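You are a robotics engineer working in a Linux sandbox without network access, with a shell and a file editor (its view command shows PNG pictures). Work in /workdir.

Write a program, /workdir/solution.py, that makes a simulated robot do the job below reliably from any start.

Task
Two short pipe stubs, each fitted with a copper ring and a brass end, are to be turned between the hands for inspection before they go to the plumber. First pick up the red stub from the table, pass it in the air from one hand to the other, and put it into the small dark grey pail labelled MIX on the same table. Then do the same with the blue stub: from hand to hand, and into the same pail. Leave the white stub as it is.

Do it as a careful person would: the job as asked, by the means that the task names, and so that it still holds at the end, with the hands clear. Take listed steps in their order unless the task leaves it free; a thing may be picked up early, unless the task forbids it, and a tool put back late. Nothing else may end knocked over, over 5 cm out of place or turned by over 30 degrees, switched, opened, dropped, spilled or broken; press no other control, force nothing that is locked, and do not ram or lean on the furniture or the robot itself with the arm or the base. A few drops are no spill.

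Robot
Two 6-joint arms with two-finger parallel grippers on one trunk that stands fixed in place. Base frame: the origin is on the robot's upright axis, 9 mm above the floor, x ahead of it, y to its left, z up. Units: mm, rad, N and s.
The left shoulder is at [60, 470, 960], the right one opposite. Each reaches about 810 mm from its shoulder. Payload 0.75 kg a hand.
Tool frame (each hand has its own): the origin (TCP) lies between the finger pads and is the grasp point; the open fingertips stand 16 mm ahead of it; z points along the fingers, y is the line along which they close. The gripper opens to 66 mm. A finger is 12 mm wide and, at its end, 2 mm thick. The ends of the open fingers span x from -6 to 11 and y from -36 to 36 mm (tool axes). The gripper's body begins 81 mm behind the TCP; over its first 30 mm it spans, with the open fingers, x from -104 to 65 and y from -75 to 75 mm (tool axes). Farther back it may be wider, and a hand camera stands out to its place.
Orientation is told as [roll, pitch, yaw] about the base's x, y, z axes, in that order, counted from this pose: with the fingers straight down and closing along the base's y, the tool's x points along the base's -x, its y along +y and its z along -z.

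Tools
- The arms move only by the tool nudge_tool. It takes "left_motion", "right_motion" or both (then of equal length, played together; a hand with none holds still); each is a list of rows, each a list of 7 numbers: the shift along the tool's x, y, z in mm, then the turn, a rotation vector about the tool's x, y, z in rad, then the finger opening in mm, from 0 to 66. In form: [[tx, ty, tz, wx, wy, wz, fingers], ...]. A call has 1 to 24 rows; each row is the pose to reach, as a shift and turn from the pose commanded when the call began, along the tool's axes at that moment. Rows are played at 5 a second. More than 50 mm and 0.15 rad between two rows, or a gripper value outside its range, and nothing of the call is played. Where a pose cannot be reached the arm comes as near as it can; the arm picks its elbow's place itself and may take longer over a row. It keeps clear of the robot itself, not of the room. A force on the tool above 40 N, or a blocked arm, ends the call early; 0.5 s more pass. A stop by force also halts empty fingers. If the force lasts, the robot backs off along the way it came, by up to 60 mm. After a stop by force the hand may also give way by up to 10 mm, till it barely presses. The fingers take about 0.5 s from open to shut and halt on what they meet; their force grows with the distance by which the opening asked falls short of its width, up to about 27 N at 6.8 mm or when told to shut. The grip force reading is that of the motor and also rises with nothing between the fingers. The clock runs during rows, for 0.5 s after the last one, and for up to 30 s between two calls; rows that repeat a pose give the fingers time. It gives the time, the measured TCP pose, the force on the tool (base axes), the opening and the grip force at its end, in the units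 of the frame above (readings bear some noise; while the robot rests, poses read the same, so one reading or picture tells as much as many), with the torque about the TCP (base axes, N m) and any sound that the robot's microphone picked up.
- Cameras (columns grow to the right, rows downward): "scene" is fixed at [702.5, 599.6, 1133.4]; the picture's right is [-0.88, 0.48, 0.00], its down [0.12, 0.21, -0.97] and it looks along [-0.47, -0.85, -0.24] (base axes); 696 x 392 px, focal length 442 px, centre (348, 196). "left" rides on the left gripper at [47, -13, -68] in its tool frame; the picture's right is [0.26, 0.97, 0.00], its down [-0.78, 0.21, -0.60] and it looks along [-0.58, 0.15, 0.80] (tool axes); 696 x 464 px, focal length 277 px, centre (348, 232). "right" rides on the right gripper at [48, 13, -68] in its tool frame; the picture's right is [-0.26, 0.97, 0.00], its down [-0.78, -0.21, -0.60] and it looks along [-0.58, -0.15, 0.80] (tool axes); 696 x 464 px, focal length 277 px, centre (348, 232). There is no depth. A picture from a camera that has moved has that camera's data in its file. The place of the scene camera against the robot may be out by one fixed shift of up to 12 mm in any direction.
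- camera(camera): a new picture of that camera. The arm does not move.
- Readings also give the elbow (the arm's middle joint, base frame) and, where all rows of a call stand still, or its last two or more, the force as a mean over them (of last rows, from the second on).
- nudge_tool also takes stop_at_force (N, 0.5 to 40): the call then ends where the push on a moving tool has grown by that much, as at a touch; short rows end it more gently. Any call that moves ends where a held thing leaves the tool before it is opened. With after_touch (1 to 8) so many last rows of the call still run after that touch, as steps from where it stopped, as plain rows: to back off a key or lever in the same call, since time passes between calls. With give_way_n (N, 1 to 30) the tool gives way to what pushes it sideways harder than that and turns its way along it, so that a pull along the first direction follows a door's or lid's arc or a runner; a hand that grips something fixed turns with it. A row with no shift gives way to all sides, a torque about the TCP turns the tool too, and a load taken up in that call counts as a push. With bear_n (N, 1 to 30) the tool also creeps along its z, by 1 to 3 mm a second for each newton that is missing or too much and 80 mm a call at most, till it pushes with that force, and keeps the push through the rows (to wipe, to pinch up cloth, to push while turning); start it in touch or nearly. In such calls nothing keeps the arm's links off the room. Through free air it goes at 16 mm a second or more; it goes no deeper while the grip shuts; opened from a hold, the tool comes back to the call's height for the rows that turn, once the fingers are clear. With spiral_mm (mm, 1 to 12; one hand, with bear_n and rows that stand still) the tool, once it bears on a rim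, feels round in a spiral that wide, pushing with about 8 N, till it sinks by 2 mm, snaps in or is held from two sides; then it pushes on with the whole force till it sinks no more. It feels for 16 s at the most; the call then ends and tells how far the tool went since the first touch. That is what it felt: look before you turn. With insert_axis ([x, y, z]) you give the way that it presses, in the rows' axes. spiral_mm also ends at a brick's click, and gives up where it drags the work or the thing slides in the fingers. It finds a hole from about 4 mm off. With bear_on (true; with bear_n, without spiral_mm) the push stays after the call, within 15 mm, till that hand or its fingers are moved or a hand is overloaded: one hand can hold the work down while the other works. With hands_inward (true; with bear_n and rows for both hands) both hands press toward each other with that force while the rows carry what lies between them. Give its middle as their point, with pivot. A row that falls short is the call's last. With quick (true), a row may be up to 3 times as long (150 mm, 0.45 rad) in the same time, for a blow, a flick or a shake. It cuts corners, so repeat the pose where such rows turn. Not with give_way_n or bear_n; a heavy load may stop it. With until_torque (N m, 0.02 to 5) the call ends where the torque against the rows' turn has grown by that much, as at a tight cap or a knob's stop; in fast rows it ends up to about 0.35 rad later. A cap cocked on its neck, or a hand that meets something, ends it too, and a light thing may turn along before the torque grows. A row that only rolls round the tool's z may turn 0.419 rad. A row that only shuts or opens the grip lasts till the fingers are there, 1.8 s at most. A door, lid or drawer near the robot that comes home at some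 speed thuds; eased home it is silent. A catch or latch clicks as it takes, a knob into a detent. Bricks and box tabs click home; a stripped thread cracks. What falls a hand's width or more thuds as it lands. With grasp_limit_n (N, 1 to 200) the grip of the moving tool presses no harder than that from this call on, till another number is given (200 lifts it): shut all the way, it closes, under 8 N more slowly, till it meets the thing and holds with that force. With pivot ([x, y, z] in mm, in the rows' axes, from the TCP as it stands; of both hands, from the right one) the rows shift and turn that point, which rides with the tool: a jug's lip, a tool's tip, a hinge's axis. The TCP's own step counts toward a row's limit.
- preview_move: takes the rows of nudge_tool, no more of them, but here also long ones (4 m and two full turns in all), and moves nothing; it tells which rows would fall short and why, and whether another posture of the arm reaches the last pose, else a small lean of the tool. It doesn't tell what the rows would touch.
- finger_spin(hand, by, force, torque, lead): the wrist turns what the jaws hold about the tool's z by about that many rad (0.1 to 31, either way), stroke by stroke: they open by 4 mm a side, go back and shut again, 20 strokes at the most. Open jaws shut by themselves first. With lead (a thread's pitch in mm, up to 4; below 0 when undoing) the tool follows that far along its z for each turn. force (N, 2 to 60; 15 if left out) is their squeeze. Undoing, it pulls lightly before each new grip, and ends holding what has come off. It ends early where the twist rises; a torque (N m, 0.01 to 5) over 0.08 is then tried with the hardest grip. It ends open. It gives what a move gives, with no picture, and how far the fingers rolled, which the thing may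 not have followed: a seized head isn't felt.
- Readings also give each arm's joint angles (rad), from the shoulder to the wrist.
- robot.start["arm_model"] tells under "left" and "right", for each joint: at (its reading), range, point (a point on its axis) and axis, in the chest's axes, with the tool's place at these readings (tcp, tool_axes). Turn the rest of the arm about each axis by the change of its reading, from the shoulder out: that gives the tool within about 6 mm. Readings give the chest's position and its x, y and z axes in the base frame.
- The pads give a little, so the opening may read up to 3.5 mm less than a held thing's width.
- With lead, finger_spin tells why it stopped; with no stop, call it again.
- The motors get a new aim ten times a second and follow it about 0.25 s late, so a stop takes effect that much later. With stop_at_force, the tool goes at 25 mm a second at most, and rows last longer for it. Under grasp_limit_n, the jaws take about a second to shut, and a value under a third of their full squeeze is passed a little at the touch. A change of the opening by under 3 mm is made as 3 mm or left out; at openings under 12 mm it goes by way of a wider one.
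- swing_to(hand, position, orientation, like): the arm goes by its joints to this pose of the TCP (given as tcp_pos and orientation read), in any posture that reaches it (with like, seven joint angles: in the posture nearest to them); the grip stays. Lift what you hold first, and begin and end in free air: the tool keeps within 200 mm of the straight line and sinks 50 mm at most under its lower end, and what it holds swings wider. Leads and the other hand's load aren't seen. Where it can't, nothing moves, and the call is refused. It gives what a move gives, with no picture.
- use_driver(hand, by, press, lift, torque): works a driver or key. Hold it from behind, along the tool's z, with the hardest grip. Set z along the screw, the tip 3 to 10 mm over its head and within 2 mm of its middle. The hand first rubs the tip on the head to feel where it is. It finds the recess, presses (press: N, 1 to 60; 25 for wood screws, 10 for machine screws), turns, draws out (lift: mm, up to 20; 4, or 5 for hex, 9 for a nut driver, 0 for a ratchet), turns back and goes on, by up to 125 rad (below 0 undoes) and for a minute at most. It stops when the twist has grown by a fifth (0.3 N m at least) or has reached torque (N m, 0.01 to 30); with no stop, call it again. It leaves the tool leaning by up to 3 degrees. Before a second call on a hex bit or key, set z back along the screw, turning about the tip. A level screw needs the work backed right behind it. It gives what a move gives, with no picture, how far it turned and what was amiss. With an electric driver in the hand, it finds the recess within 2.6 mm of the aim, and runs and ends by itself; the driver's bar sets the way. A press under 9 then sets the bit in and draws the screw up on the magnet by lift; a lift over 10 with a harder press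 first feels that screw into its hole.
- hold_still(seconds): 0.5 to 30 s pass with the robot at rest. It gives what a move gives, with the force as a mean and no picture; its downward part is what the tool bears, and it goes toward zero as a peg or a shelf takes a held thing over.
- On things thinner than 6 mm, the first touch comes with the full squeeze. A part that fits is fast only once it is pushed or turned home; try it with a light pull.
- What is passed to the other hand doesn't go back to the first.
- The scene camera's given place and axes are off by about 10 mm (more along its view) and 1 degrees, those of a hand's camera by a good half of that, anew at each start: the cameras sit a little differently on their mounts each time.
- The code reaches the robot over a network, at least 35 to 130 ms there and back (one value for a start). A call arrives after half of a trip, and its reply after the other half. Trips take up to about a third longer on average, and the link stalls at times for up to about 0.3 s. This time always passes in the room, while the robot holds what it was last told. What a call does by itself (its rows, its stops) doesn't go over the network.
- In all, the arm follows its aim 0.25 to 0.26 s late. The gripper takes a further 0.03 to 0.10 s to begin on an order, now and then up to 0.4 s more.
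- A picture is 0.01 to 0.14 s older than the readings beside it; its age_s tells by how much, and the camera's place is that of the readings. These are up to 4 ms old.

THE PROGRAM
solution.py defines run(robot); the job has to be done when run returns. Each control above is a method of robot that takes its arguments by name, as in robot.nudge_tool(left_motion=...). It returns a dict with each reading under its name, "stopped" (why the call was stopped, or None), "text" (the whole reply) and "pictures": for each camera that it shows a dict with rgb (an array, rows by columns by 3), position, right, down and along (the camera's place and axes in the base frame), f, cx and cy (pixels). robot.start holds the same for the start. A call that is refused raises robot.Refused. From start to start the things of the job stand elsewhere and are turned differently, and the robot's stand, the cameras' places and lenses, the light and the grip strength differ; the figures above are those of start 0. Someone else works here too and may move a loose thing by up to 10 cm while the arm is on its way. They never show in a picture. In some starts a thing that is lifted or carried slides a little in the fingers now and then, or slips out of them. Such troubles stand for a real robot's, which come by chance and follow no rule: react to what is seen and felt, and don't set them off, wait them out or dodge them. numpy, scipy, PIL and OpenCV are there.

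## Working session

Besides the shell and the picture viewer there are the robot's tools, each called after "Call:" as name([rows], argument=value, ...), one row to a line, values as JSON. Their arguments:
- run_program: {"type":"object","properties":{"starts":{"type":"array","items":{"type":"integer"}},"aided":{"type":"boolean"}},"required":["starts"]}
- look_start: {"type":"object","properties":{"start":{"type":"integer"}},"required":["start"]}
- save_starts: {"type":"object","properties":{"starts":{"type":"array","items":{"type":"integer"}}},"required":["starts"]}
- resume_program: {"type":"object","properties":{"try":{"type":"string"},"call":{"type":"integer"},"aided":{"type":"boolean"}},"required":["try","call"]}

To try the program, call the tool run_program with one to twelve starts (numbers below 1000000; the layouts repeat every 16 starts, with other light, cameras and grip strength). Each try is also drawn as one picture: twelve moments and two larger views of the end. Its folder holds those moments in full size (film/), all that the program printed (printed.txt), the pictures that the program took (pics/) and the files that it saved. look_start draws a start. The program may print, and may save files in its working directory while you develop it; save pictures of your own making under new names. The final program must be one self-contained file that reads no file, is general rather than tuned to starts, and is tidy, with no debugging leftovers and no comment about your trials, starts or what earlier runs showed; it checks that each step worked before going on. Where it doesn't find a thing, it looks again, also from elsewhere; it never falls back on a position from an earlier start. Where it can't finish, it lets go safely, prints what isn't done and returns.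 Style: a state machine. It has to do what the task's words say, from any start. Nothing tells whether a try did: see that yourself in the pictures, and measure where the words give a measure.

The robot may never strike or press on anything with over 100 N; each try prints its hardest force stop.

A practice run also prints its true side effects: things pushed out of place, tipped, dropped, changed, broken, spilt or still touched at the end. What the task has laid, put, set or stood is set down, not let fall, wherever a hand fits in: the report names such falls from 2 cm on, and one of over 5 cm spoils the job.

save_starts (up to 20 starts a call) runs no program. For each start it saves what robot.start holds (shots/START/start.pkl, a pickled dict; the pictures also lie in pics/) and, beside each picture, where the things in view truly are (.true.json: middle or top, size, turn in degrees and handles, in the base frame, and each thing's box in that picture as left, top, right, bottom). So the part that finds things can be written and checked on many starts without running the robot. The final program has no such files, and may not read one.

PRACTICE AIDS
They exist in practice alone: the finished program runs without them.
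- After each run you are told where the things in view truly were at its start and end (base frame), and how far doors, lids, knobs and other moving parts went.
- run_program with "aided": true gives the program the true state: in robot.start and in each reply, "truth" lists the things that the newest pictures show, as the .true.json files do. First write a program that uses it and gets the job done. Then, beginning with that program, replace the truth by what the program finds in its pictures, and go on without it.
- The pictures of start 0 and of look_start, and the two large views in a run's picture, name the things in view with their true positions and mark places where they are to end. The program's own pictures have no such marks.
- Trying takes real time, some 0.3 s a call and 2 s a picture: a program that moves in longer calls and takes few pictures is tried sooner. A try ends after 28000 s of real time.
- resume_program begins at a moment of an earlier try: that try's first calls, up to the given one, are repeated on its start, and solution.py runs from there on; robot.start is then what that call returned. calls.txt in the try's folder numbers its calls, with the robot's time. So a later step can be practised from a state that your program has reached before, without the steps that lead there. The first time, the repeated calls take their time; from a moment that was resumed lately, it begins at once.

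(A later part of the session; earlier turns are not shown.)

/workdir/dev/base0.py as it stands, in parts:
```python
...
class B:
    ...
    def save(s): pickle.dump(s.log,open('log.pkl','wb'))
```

Call:
run_program(starts=[123,124,125,126,127,20,1014,2002,2003,731244,88015,415677])

```text
start 123: the program ran to its end; ended at 198 s after 117 calls; force stops 0; side effects: none; picture: runs/022_start123/film.png
truly, at the start (base frame, mm): pipe stub with ring middle [375.0, 38.0, 768.0], turned 89.0 degrees; mixing pail middle [508.0, -27.0, 820.0], turned -91.0 degrees; pipe stub with ring middle [330.0, 22.0, 768.0], turned -90.0 degrees; socket case right catch middle [285.0, 280.0, 814.0], turned to 0.0 degrees (shut 0.0, open 80.0); pipe stub with ring middle [351.0, -128.0, 768.0], turned -90.0 degrees; socket case lid middle [376.0, 358.0, 830.0], turned to -0.0 degrees (shut 0.0, open 100.0); socket case middle [378.0, 358.0, 787.0], turned -90.0 degrees; socket case left catch middle [284.0, 436.0, 814.0], turned to 0.0 degrees (shut 0.0, open 80.0)
truly, at the end (base frame, mm): pipe stub with ring middle [528.0, -9.0, 818.0], turned -102.0 degrees; mixing pail middle [508.0, -27.0, 820.0], turned -91.0 degrees; pipe stub with ring middle [500.0, -35.0, 818.0], turned -102.0 degrees; socket case right catch middle [285.0, 280.0, 814.0], turned to 0.0 degrees (shut 0.0, open 80.0); socket case lid middle [376.0, 358.0, 830.0], turned to -0.0 degrees (shut 0.0, open 100.0); pipe stub with ring middle [351.0, -128.0, 768.0], turned -90.0 degrees; socket case middle [378.0, 358.0, 787.0], turned -90.0 degrees
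truly, parts that move: socket case right catch turns from 0 (shut) to 80 (open) degrees: 0 at the start, 0 to 0 on the way, 0 at the end; socket case lid turns from 0 (shut) to 100 (open) degrees: -0 at the start, -0 to -0 on the way, -0 at the end; socket case left catch turns from 0 (shut) to 80 (open) degrees: 0 at the start, 0 to 0 on the way, 0 at the end; marking case lid turns from 0 (shut) to 100 (open) degrees: -0 at the start, -0 to -0 on the way, -0 at the end

start 124: the program ran to its end; ended at 200 s after 116 calls; force stops 0; side effects: none; picture: runs/022_start124/film.png
truly, at the start (base frame, mm): pipe stub with ring middle [337.0, 99.0, 765.0], turned -87.0 degrees; mixing pail middle [457.0, 15.0, 818.0], turned -165.0 degrees; pipe stub with ring middle [290.0, 36.0, 765.0], turned 107.0 degrees; pipe stub with ring middle [308.0, -103.0, 765.0], turned -87.0 degrees; socket case right catch middle [223.0, 301.0, 811.0], turned to 0.0 degrees (shut 0.0, open 80.0); socket case lid middle [310.0, 384.0, 828.0], turned to -0.0 degrees (shut 0.0, open 100.0); large wrench socket middle [291.0, 298.0, 774.0], turned -90.0 degrees; large wrench socket middle [261.0, 295.0, 774.0], turned -91.0 degrees; socket case middle [311.0, 384.0, 785.0], turned -87.0 degrees; socket case left catch middle [214.0, 457.0, 811.0], turned to 0.0 degrees (shut 0.0, open 80.0)
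truly, at the end (base frame, mm): pipe stub with ring middle [483.0, 35.0, 815.0], turned -150.0 degrees; mixing pail middle [457.0, 15.0, 818.0], turned -165.0 degrees; pipe stub with ring middle [450.0, 15.0, 815.0], turned -150.0 degrees; socket case right catch middle [223.0, 301.0, 811.0], turned to 0.0 degrees (shut 0.0, open 80.0); socket case lid middle [310.0, 384.0, 828.0], turned to -0.0 degrees (shut 0.0, open 100.0); pipe stub with ring middle [308.0, -103.0, 765.0], turned -87.0 degrees; socket case left catch middle [214.0, 457.0, 811.0], turned to 0.0 degrees (shut 0.0, open 80.0); socket case middle [311.0, 384.0, 785.0], turned -87.0 degrees
truly, parts that move: socket case right catch turns from 0 (shut) to 80 (open) degrees: 0 at the start, 0 to 0 on the way, 0 at the end; socket case lid turns from 0 (shut) to 100 (open) degrees: -0 at the start, -0 to -0 on the way, -0 at the end; socket case left catch turns from 0 (shut) to 80 (open) degrees: 0 at the start, 0 to 0 on the way, 0 at the end; marking case lid turns from 0 (shut) to 100 (open) degrees: -0 at the start, -0 to -0 on the way, -0 at the end; marking case left catch turns from 0 (shut) to 80 (open) degrees: 0 at the start, 0 to 0 on the way, 0 at the end; marking case right catch turns from 0 (shut) to 80 (open) degrees: 0 at the start, 0 to 0 on the way, 0 at the end

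start 125: the program ran to its end; ended at 214 s after 120 calls; force stops 0; side effects: none; picture: runs/022_start125/film.png
truly, at the start (base frame, mm): pipe stub with ring middle [393.0, 60.0, 777.0], turned -100.0 degrees; mixing pail middle [498.0, -127.0, 830.0], turned 125.0 degrees; pipe stub with ring middle [330.0, 31.0, 777.0], turned -93.0 degrees; pipe stub with ring middle [364.0, -107.0, 777.0], turned -91.0 degrees; socket case right catch middle [310.0, 302.0, 824.0], turned to 0.0 degrees (shut 0.0, open 80.0); socket case lid middle [404.0, 378.0, 840.0], turned to -0.0 degrees (shut 0.0, open 100.0); socket case middle [405.0, 378.0, 797.0], turned -91.0 degrees; socket case left catch middle [314.0, 458.0, 824.0], turned to 0.0 degrees (shut 0.0, open 80.0)
truly, at the end (base frame, mm): pipe stub with ring middle [525.0, -136.0, 828.0], turned 128.0 degrees; mixing pail middle [498.0, -127.0, 830.0], turned 125.0 degrees; pipe stub with ring middle [487.0, -146.0, 828.0], turned 128.0 degrees; socket case right catch middle [310.0, 302.0, 824.0], turned to 0.0 degrees (shut 0.0, open 80.0); socket case lid middle [404.0, 378.0, 840.0], turned to -0.0 degrees (shut 0.0, open 100.0); pipe stub with ring middle [364.0, -107.0, 777.0], turned -91.0 degrees; socket case middle [405.0, 378.0, 797.0], turned -91.0 degrees
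truly, parts that move: socket case right catch turns from 0 (shut) to 80 (open) degrees: 0 at the start, 0 to 0 on the way, 0 at the end; socket case lid turns from 0 (shut) to 100 (open) degrees: -0 at the start, -0 to -0 on the way, -0 at the end; socket case left catch turns from 0 (shut) to 80 (open) degrees: 0 at the start, 0 to 0 on the way, 0 at the end; marking case lid turns from 0 (shut) to 100 (open) degrees: -0 at the start, -0 to -0 on the way, -0 at the end; marking case left catch turns from 0 (shut) to 80 (open) degrees: 0 at the start, 0 to 0 on the way, 0 at the end

start 126: the program ran to its end; ended at 212 s after 122 calls; force stops 0; side effects: none; picture: runs/022_start126/film.png
truly, at the start (base frame, mm): pipe stub with ring middle [443.0, 55.0, 772.0], turned 72.0 degrees; mixing pail middle [536.0, -116.0, 824.0], turned 68.0 degrees; pipe stub with ring middle [369.0, 27.0, 772.0], turned -107.0 degrees; socket case right catch middle [324.0, 293.0, 818.0], turned to 0.0 degrees (shut 0.0, open 80.0); pipe stub with ring middle [402.0, -113.0, 772.0], turned -88.0 degrees; socket case lid middle [412.0, 374.0, 834.0], turned to -0.0 degrees (shut 0.0, open 100.0); socket case middle [414.0, 374.0, 792.0], turned -88.0 degrees; socket case left catch middle [318.0, 449.0, 818.0], turned to 0.0 degrees (shut 0.0, open 80.0)
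truly, at the end (base frame, mm): pipe stub with ring middle [564.0, -124.0, 822.0], turned 73.0 degrees; mixing pail middle [536.0, -116.0, 824.0], turned 68.0 degrees; pipe stub with ring middle [496.0, -123.0, 822.0], turned -33.0 degrees; socket case right catch middle [324.0, 293.0, 818.0], turned to 0.0 degrees (shut 0.0, open 80.0); socket case lid middle [412.0, 374.0, 834.0], turned to -0.0 degrees (shut 0.0, open 100.0); pipe stub with ring middle [402.0, -113.0, 772.0], turned -88.0 degrees; socket case middle [414.0, 374.0, 792.0], turned -88.0 degrees
truly, parts that move: socket case right catch turns from 0 (shut) to 80 (open) degrees: 0 at the start, 0 to 0 on the way, 0 at the end; socket case lid turns from 0 (shut) to 100 (open) degrees: -0 at the start, -0 to -0 on the way, -0 at the end; socket case left catch turns from 0 (shut) to 80 (open) degrees: 0 at the start, 0 to 0 on the way, 0 at the end; marking case lid turns from 0 (shut) to 100 (open) degrees: -0 at the start, -0 to -0 on the way, -0 at the end; marking case left catch turns from 0 (shut) to 80 (open) degrees: 0 at the start, 0 to 0 on the way, 0 at the end

start 127: the program ran to its end; ended at 224 s after 127 calls; force stops 0; side effects: none; picture: runs/022_start127/film.png
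truly, at the start (base frame, mm): pipe stub with ring middle [409.0, 179.0, 768.0], turned -86.0 degrees; mixing pail middle [490.0, 13.0, 820.0], turned 106.0 degrees; pipe stub with ring middle [344.0, 106.0, 768.0], turned -119.0 degrees; pipe stub with ring middle [382.0, -23.0, 768.0], turned -86.0 degrees; socket case right catch middle [292.0, 380.0, 814.0], turned to 0.0 degrees (shut 0.0, open 80.0); socket case lid middle [378.0, 464.0, 830.0], turned to -0.0 degrees (shut 0.0, open 100.0); socket case middle [379.0, 464.0, 788.0], turned -86.0 degrees
truly, at the end (base frame, mm): pipe stub with ring middle [508.0, 28.0, 818.0], turned 118.0 degrees; mixing pail middle [490.0, 13.0, 820.0], turned 106.0 degrees; pipe stub with ring middle [479.0, 3.0, 818.0], turned 118.0 degrees; socket case right catch middle [292.0, 380.0, 814.0], turned to 0.0 degrees (shut 0.0, open 80.0); socket case lid middle [378.0, 464.0, 830.0], turned to -0.0 degrees (shut 0.0, open 100.0); pipe stub with ring middle [382.0, -23.0, 768.0], turned -86.0 degrees; socket case middle [379.0, 464.0, 788.0], turned -86.0 degrees
truly, parts that move: socket case right catch turns from 0 (shut) to 80 (open) degrees: 0 at the start, 0 to 0 on the way, 0 at the end; socket case lid turns from 0 (shut) to 100 (open) degrees: -0 at the start, -0 to -0 on the way, -0 at the end; socket case left catch turns from 0 (shut) to 80 (open) degrees: 0 at the start, 0 to 0 on the way, 0 at the end; marking case lid turns from 0 (shut) to 100 (open) degrees: -0 at the start, -0 to -0 on the way, -0 at the end; marking case left catch turns from 0 (shut) to 80 (open) degrees: 0 at the start, 0 to 0 on the way, 0 at the end
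APPROACH: the red stub is no longer where it was

start 20: the program ran to its end; ended at 221 s after 117 calls; force stops 0; side effects: none; picture: runs/022_start20/film.png
truly, at the start (base frame, mm): pipe stub with ring middle [390.0, 73.0, 767.0], turned 118.0 degrees; mixing pail middle [514.0, -14.0, 819.0], turned -85.0 degrees; pipe stub with ring middle [298.0, 64.0, 767.0], turned -50.0 degrees; pipe stub with ring middle [349.0, -66.0, 767.0], turned -85.0 degrees; socket case right catch middle [248.0, 335.0, 813.0], turned to 0.0 degrees (shut 0.0, open 80.0); socket case lid middle [332.0, 421.0, 829.0], turned to -0.0 degrees (shut 0.0, open 100.0); socket case middle [334.0, 421.0, 786.0], turned -85.0 degrees; socket case left catch middle [234.0, 490.0, 813.0], turned to 0.0 degrees (shut 0.0, open 80.0)
truly, at the end (base frame, mm): pipe stub with ring middle [530.0, 6.0, 817.0], turned -147.0 degrees; mixing pail middle [514.0, -14.0, 819.0], turned -85.0 degrees; pipe stub with ring middle [532.0, -41.0, 817.0], turned -147.0 degrees; socket case right catch middle [248.0, 335.0, 813.0], turned to 0.0 degrees (shut 0.0, open 80.0); socket case lid middle [332.0, 421.0, 829.0], turned to -0.0 degrees (shut 0.0, open 100.0); pipe stub with ring middle [349.0, -66.0, 767.0], turned -85.0 degrees; socket case left catch middle [234.0, 490.0, 813.0], turned to 0.0 degrees (shut 0.0, open 80.0); socket case middle [334.0, 421.0, 786.0], turned -85.0 degrees
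truly, parts that move: socket case right catch turns from 0 (shut) to 80 (open) degrees: 0 at the start, 0 to 0 on the way, 0 at the end; socket case lid turns from 0 (shut) to 100 (open) degrees: -0 at the start, -0 to -0 on the way, -0 at the end; socket case left catch turns from 0 (shut) to 80 (open) degrees: 0 at the start, 0 to 0 on the way, 0 at the end; marking case lid turns from 0 (shut) to 100 (open) degrees: -0 at the start, -0 to -0 on the way, -0 at the end; marking case left catch turns from 0 (shut) to 80 (open) degrees: 0 at the start, 0 to 0 on the way, 0 at the end

start 1014: the program ran to its end; ended at 206 s after 119 calls; force stops 0; side effects: none; picture: runs/022_start1014/film.png
truly, at the start (base frame, mm): pipe stub with ring middle [445.0, 91.0, 778.0], turned -87.0 degrees; mixing pail middle [553.0, -103.0, 830.0], turned 32.0 degrees; pipe stub with ring middle [372.0, 41.0, 778.0], turned -66.0 degrees; pipe stub with ring middle [416.0, -111.0, 778.0], turned -87.0 degrees; socket case right catch middle [331.0, 293.0, 824.0], turned to 0.0 degrees (shut 0.0, open 80.0); socket case lid middle [418.0, 376.0, 840.0], turned to -0.0 degrees (shut 0.0, open 100.0)
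truly, at the end (base frame, mm): pipe stub with ring middle [584.0, -90.0, 828.0], turned -116.0 degrees; mixing pail middle [553.0, -103.0, 830.0], turned 32.0 degrees; pipe stub with ring middle [553.0, -101.0, 828.0], turned -116.0 degrees; socket case right catch middle [331.0, 293.0, 824.0], turned to 0.0 degrees (shut 0.0, open 80.0); socket case lid middle [418.0, 376.0, 840.0], turned to -0.0 degrees (shut 0.0, open 100.0); pipe stub with ring middle [416.0, -111.0, 778.0], turned -87.0 degrees; socket case middle [420.0, 376.0, 798.0], turned -87.0 degrees
truly, parts that move: socket case right catch turns from 0 (shut) to 80 (open) degrees: 0 at the start, 0 to 0 on the way, 0 at the end; socket case lid turns from 0 (shut) to 100 (open) degrees: -0 at the start, -0 to -0 on the way, -0 at the end; socket case left catch turns from 0 (shut) to 80 (open) degrees: 0 at the start, 0 to 0 on the way, 0 at the end; marking case lid turns from 0 (shut) to 100 (open) degrees: -0 at the start, -0 to -0 on the way, -0 at the end; marking case left catch turns from 0 (shut) to 80 (open) degrees: 0 at the start, 0 to 0 on the way, 0 at the end

start 2002: the program ran to its end; ended at 206 s after 121 calls; force stops 0; side effects: none; picture: runs/022_start2002/film.png
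truly, at the start (base frame, mm): pipe stub with ring middle [361.0, 137.0, 768.0], turned -84.0 degrees; mixing pail middle [441.0, -26.0, 820.0], turned 179.0 degrees; pipe stub with ring middle [306.0, 81.0, 768.0], turned -84.0 degrees; socket case lid middle [321.0, 420.0, 830.0], turned to -0.0 degrees (shut 0.0, open 100.0); socket case right catch middle [238.0, 334.0, 814.0], turned to 0.0 degrees (shut 0.0, open 80.0); pipe stub with ring middle [341.0, -66.0, 768.0], turned -84.0 degrees; socket case middle [323.0, 421.0, 787.0], turned -84.0 degrees; marking case lid middle [676.0, 325.0, 840.0], turned to -0.0 degrees (shut 0.0, open 100.0); marking case middle [674.0, 324.0, 792.0], turned 96.0 degrees
truly, at the end (base frame, mm): pipe stub with ring middle [470.0, -27.0, 818.0], turned -178.0 degrees; mixing pail middle [441.0, -26.0, 820.0], turned 179.0 degrees; pipe stub with ring middle [424.0, -24.0, 818.0], turned -178.0 degrees; socket case right catch middle [238.0, 334.0, 814.0], turned to 0.0 degrees (shut 0.0, open 80.0); socket case lid middle [321.0, 420.0, 830.0], turned to -0.0 degrees (shut 0.0, open 100.0); pipe stub with ring middle [341.0, -66.0, 768.0], turned -84.0 degrees; socket case middle [323.0, 421.0, 787.0], turned -84.0 degrees
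truly, parts that move: socket case lid turns from 0 (shut) to 100 (open) degrees: -0 at the start, -0 to -0 on the way, -0 at the end; socket case right catch turns from 0 (shut) to 80 (open) degrees: 0 at the start, 0 to 0 on the way, 0 at the end; marking case lid turns from 0 (shut) to 100 (open) degrees: -0 at the start, -0 to -0 on the way, -0 at the end; socket case left catch turns from 0 (shut) to 80 (open) degrees: 0 at the start, 0 to 0 on the way, 0 at the end; marking case left catch turns from 0 (shut) to 80 (open) degrees: 0 at the start, 0 to 0 on the way, 0 at the end

start 2003: the program ran to its end; ended at 208 s after 121 calls; force stops 0; side effects: none; picture: runs/022_start2003/film.png
truly, at the start (base frame, mm): pipe stub with ring middle [360.0, 158.0, 764.0], turned 113.0 degrees; mixing pail middle [447.0, 9.0, 816.0], turned 17.0 degrees; pipe stub with ring middle [304.0, 140.0, 764.0], turned -84.0 degrees; pipe stub with ring middle [339.0, -8.0, 764.0], turned -84.0 degrees; socket case right catch middle [236.0, 392.0, 810.0], turned to 0.0 degrees (shut 0.0, open 80.0); socket case lid middle [320.0, 479.0, 826.0], turned to -0.0 degrees (shut 0.0, open 100.0)
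truly, at the end (base frame, mm): pipe stub with ring middle [465.0, 39.0, 814.0], turned -52.0 degrees; mixing pail middle [447.0, 9.0, 816.0], turned 17.0 degrees; pipe stub with ring middle [439.0, 7.0, 814.0], turned -52.0 degrees; socket case right catch middle [236.0, 392.0, 810.0], turned to 0.0 degrees (shut 0.0, open 80.0); socket case lid middle [320.0, 479.0, 826.0], turned to -0.0 degrees (shut 0.0, open 100.0); pipe stub with ring middle [339.0, -8.0, 764.0], turned -84.0 degrees; socket case middle [321.0, 479.0, 783.0], turned -84.0 degrees; socket case left catch middle [221.0, 548.0, 810.0], turned to 0.0 degrees (shut 0.0, open 80.0)
truly, parts that move: socket case right catch turns from 0 (shut) to 80 (open) degrees: 0 at the start, 0 to 0 on the way, 0 at the end; socket case lid turns from 0 (shut) to 100 (open) degrees: -0 at the start, -0 to -0 on the way, -0 at the end; marking case lid turns from 0 (shut) to 100 (open) degrees: -0 at the start, -0 to -0 on the way, -0 at the end; socket case left catch turns from 0 (shut) to 80 (open) degrees: 0 at the start, 0 to 0 on the way, 0 at the end; marking case left catch turns from 0 (shut) to 80 (open) degrees: 0 at the start, 0 to 0 on the way, 0 at the end

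start 731244: the program ran to its end; ended at 205 s after 121 calls; force stops 0; side effects: none; picture: runs/022_start731244/film.png
truly, at the start (base frame, mm): pipe stub with ring middle [509.0, 55.0, 777.0], turned -132.0 degrees; mixing pail middle [534.0, -89.0, 830.0], turned 150.0 degrees; pipe stub with ring middle [431.0, 43.0, 777.0], turned 62.0 degrees; pipe stub with ring middle [345.0, -67.0, 777.0], turned -132.0 degrees; socket case right catch middle [571.0, 279.0, 824.0], turned to 0.0 degrees (shut 0.0, open 80.0)
truly, at the end (base frame, mm): pipe stub with ring middle [564.0, -98.0, 828.0], turned -178.0 degrees; mixing pail middle [534.0, -89.0, 830.0], turned 150.0 degrees; pipe stub with ring middle [514.0, -58.0, 828.0], turned -178.0 degrees; pipe stub with ring middle [345.0, -67.0, 777.0], turned -132.0 degrees; socket case right catch middle [571.0, 279.0, 824.0], turned to 0.0 degrees (shut 0.0, open 80.0)
truly, parts that move: socket case right catch turns from 0 (shut) to 80 (open) degrees: 0 at the start, 0 to 0 on the way, 0 at the end; socket case lid turns from 0 (shut) to 100 (open) degrees: -0 at the start, -0 to -0 on the way, -0 at the end; marking case lid turns from 0 (shut) to 100 (open) degrees: -0 at the start, -0 to -0 on the way, -0 at the end; socket case left catch turns from 0 (shut) to 80 (open) degrees: 0 at the start, 0 to 0 on the way, 0 at the end

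start 88015: the program ran to its end; ended at 204 s after 115 calls; force stops 0; side effects: none; picture: runs/022_start88015/film.png
truly, at the start (base frame, mm): pipe stub with ring middle [409.0, 179.0, 776.0], turned -86.0 degrees; mixing pail middle [490.0, 13.0, 828.0], turned 106.0 degrees; pipe stub with ring middle [344.0, 106.0, 776.0], turned -119.0 degrees; socket case lid middle [378.0, 464.0, 838.0], turned to -0.0 degrees (shut 0.0, open 100.0); socket case right catch middle [292.0, 380.0, 822.0], turned to 0.0 degrees (shut 0.0, open 80.0); pipe stub with ring middle [382.0, -23.0, 776.0], turned -86.0 degrees; socket case middle [379.0, 464.0, 796.0], turned -86.0 degrees; socket case left catch middle [281.0, 535.0, 822.0], turned to 0.0 degrees (shut 0.0, open 80.0); marking case lid middle [729.0, 357.0, 848.0], turned to -0.0 degrees (shut 0.0, open 100.0); marking case middle [727.0, 357.0, 801.0], turned 94.0 degrees
truly, at the end (base frame, mm): pipe stub with ring middle [509.0, 32.0, 826.0], turned 123.0 degrees; mixing pail middle [490.0, 13.0, 828.0], turned 106.0 degrees; pipe stub with ring middle [479.0, 8.0, 826.0], turned 123.0 degrees; socket case right catch middle [292.0, 380.0, 822.0], turned to 0.0 degrees (shut 0.0, open 80.0); socket case lid middle [378.0, 464.0, 838.0], turned to -0.0 degrees (shut 0.0, open 100.0); pipe stub with ring middle [382.0, -23.0, 776.0], turned -86.0 degrees; socket case middle [379.0, 464.0, 796.0], turned -86.0 degrees
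truly, parts that move: socket case lid turns from 0 (shut) to 100 (open) degrees: -0 at the start, -0 to -0 on the way, -0 at the end; socket case right catch turns from 0 (shut) to 80 (open) degrees: 0 at the start, 0 to 0 on the way, 0 at the end; socket case left catch turns from 0 (shut) to 80 (open) degrees: 0 at the start, 0 to 0 on the way, 0 at the end; marking case lid turns from 0 (shut) to 100 (open) degrees: -0 at the start, -0 to -0 on the way, -0 at the end; marking case left catch turns from 0 (shut) to 80 (open) degrees: 0 at the start, 0 to 0 on the way, 0 at the end

start 415677: the program ran to its end; ended at 209 s after 120 calls; force stops 0; side effects: none; picture: runs/022_start415677/film.png
truly, at the start (base frame, mm): pipe stub with ring middle [393.0, 60.0, 779.0], turned -100.0 degrees; mixing pail middle [498.0, -127.0, 831.0], turned 125.0 degrees; pipe stub with ring middle [330.0, 31.0, 779.0], turned -93.0 degrees; pipe stub with ring middle [364.0, -107.0, 779.0], turned -91.0 degrees; socket case right catch middle [310.0, 302.0, 825.0], turned to 0.0 degrees (shut 0.0, open 80.0); socket case lid middle [404.0, 378.0, 841.0], turned to -0.0 degrees (shut 0.0, open 100.0)
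truly, at the end (base frame, mm): pipe stub with ring middle [524.0, -136.0, 829.0], turned 154.0 degrees; mixing pail middle [498.0, -127.0, 831.0], turned 125.0 degrees; pipe stub with ring middle [480.0, -100.0, 829.0], turned 154.0 degrees; socket case lid middle [404.0, 378.0, 841.0], turned to -0.0 degrees (shut 0.0, open 100.0); pipe stub with ring middle [364.0, -107.0, 779.0], turned -91.0 degrees; socket case middle [405.0, 378.0, 799.0], turned -91.0 degrees
truly, parts that move: socket case right catch turns from 0 (shut) to 80 (open) degrees: 0 at the start, 0 to 0 on the way, 0 at the end; socket case lid turns from 0 (shut) to 100 (open) degrees: -0 at the start, -0 to -0 on the way, -0 at the end; socket case left catch turns from 0 (shut) to 80 (open) degrees: 0 at the start, 0 to 0 on the way, 0 at the end; marking case lid turns from 0 (shut) to 100 (open) degrees: -0 at the start, -0 to -0 on the way, -0 at the end; marking case left catch turns from 0 (shut) to 80 (open) degrees: 0 at the start, 0 to 0 on the way, 0 at the end
```

```bash
cd /workdir && grep -c "Not done" runs/019*/printed.txt runs/022*/printed.txt | grep -v ":0"; cat runs/019*/printed.txt runs/022*/printed.txt | cut -c1-110 | sed -E 's/row [0-9]+/row N/' | sort | uniq -c; ls runs/022_start731244/film; python3 - <<'E'
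from PIL import Image, ImageDraw
import glob
ds=sorted(glob.glob('runs/019_*'))+sorted(glob.glob('runs/022_*'))
W=Image.new('RGB',(6*280,4*187))
for i,d in enumerate(ds):
    f=sorted(glob.glob(d+'/pics/*.png'))[-1]
    im=Image.open(f).convert('RGB').crop((138,0,558,280)).resize((280,187)); ImageDraw.Draw(im).text((3,3),d.split('start')[1],fill='magenta')
    W.paste(im,(280*(i%6),187*(i//6)))
W.save('pics/final_ends.png')
E
cmp solution.py runs/022_start415677/solution.py && echo "solution.py is the tested file"
```

```text
      1 APPROACH: the pail is no longer where it was
      4 APPROACH: the red stub is no longer where it was
      2 PICK_UP: the left hand didn't get through: stopped in row N (left hand): the held thing left the tool; the com
      1 SET_DOWN: the right hand didn't get through: stopped in row N (right hand): the held thing left the tool; the 
00_0s.png
01_12s.png
02_35s.png
03_63s.png
04_78s.png
05_90s.png
06_110s.png
07_125s.png
08_142s.png
09_157s.png
10_191s.png
11_205s.png
solution.py is the tested file
```

View /workdir/pics/final_ends.png

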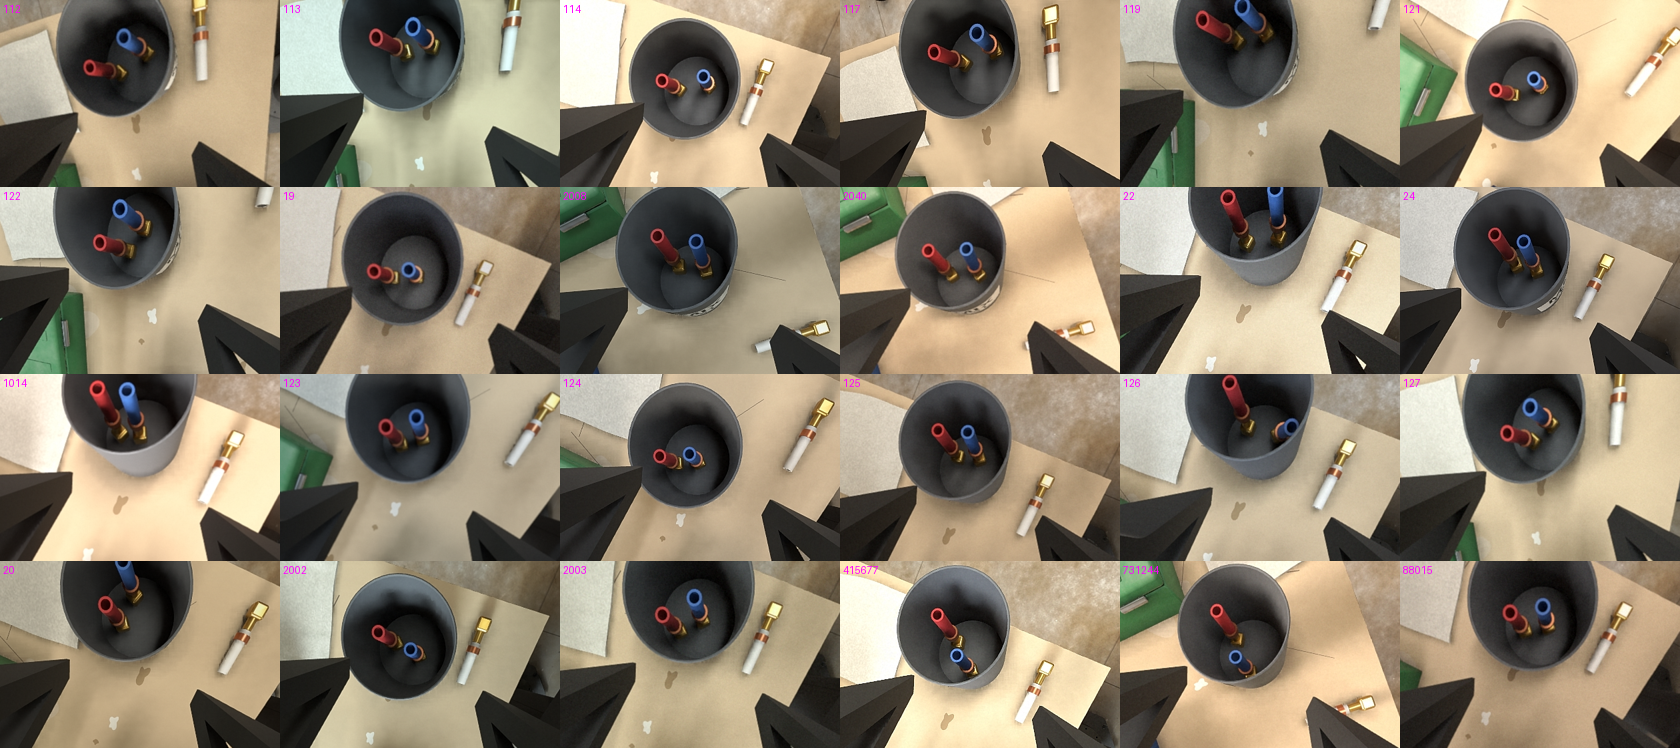

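View /workdir/runs/022_start731244/film.png

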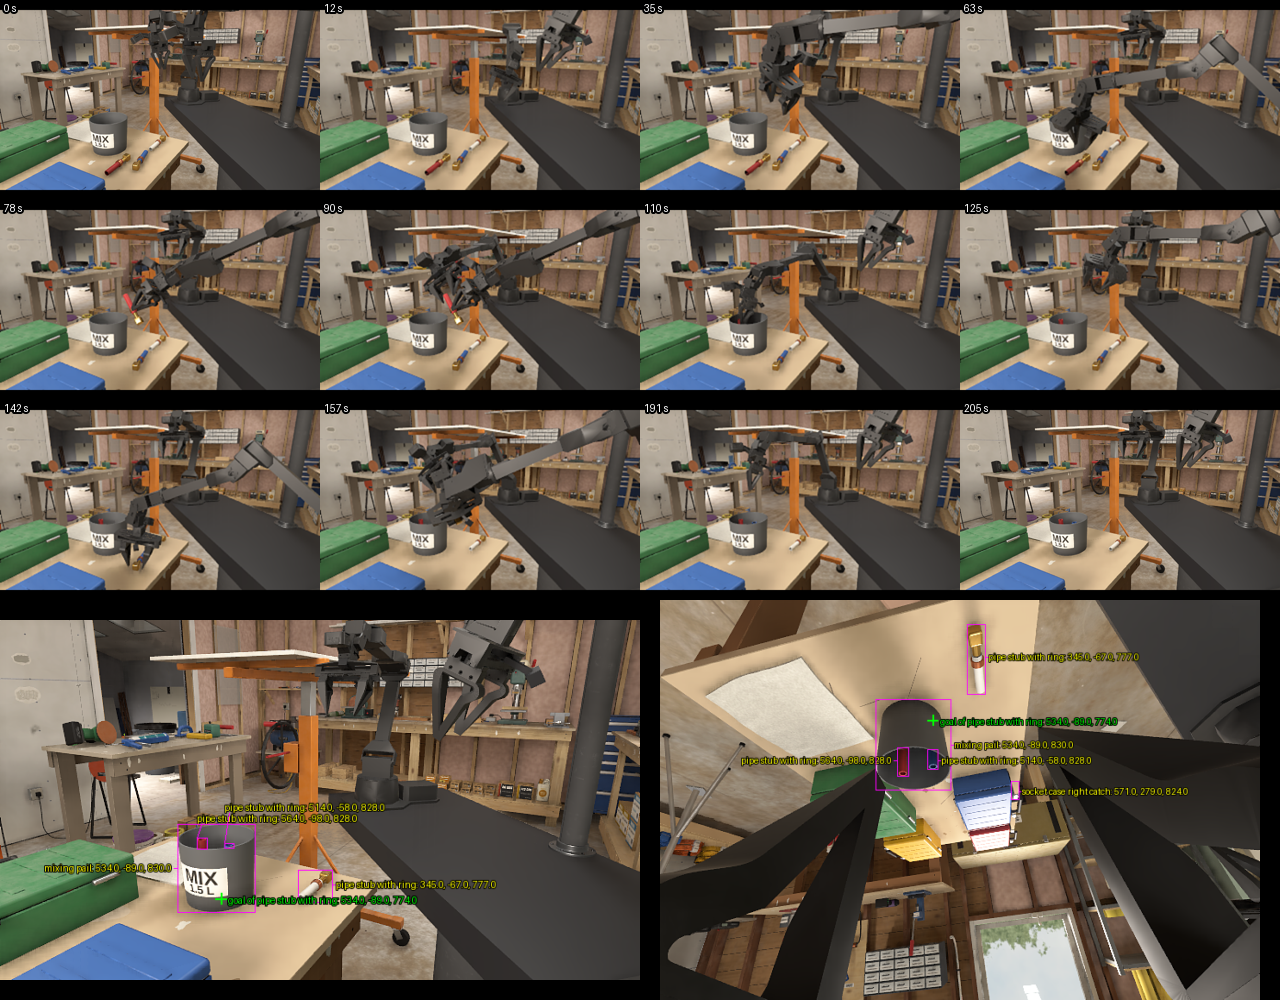

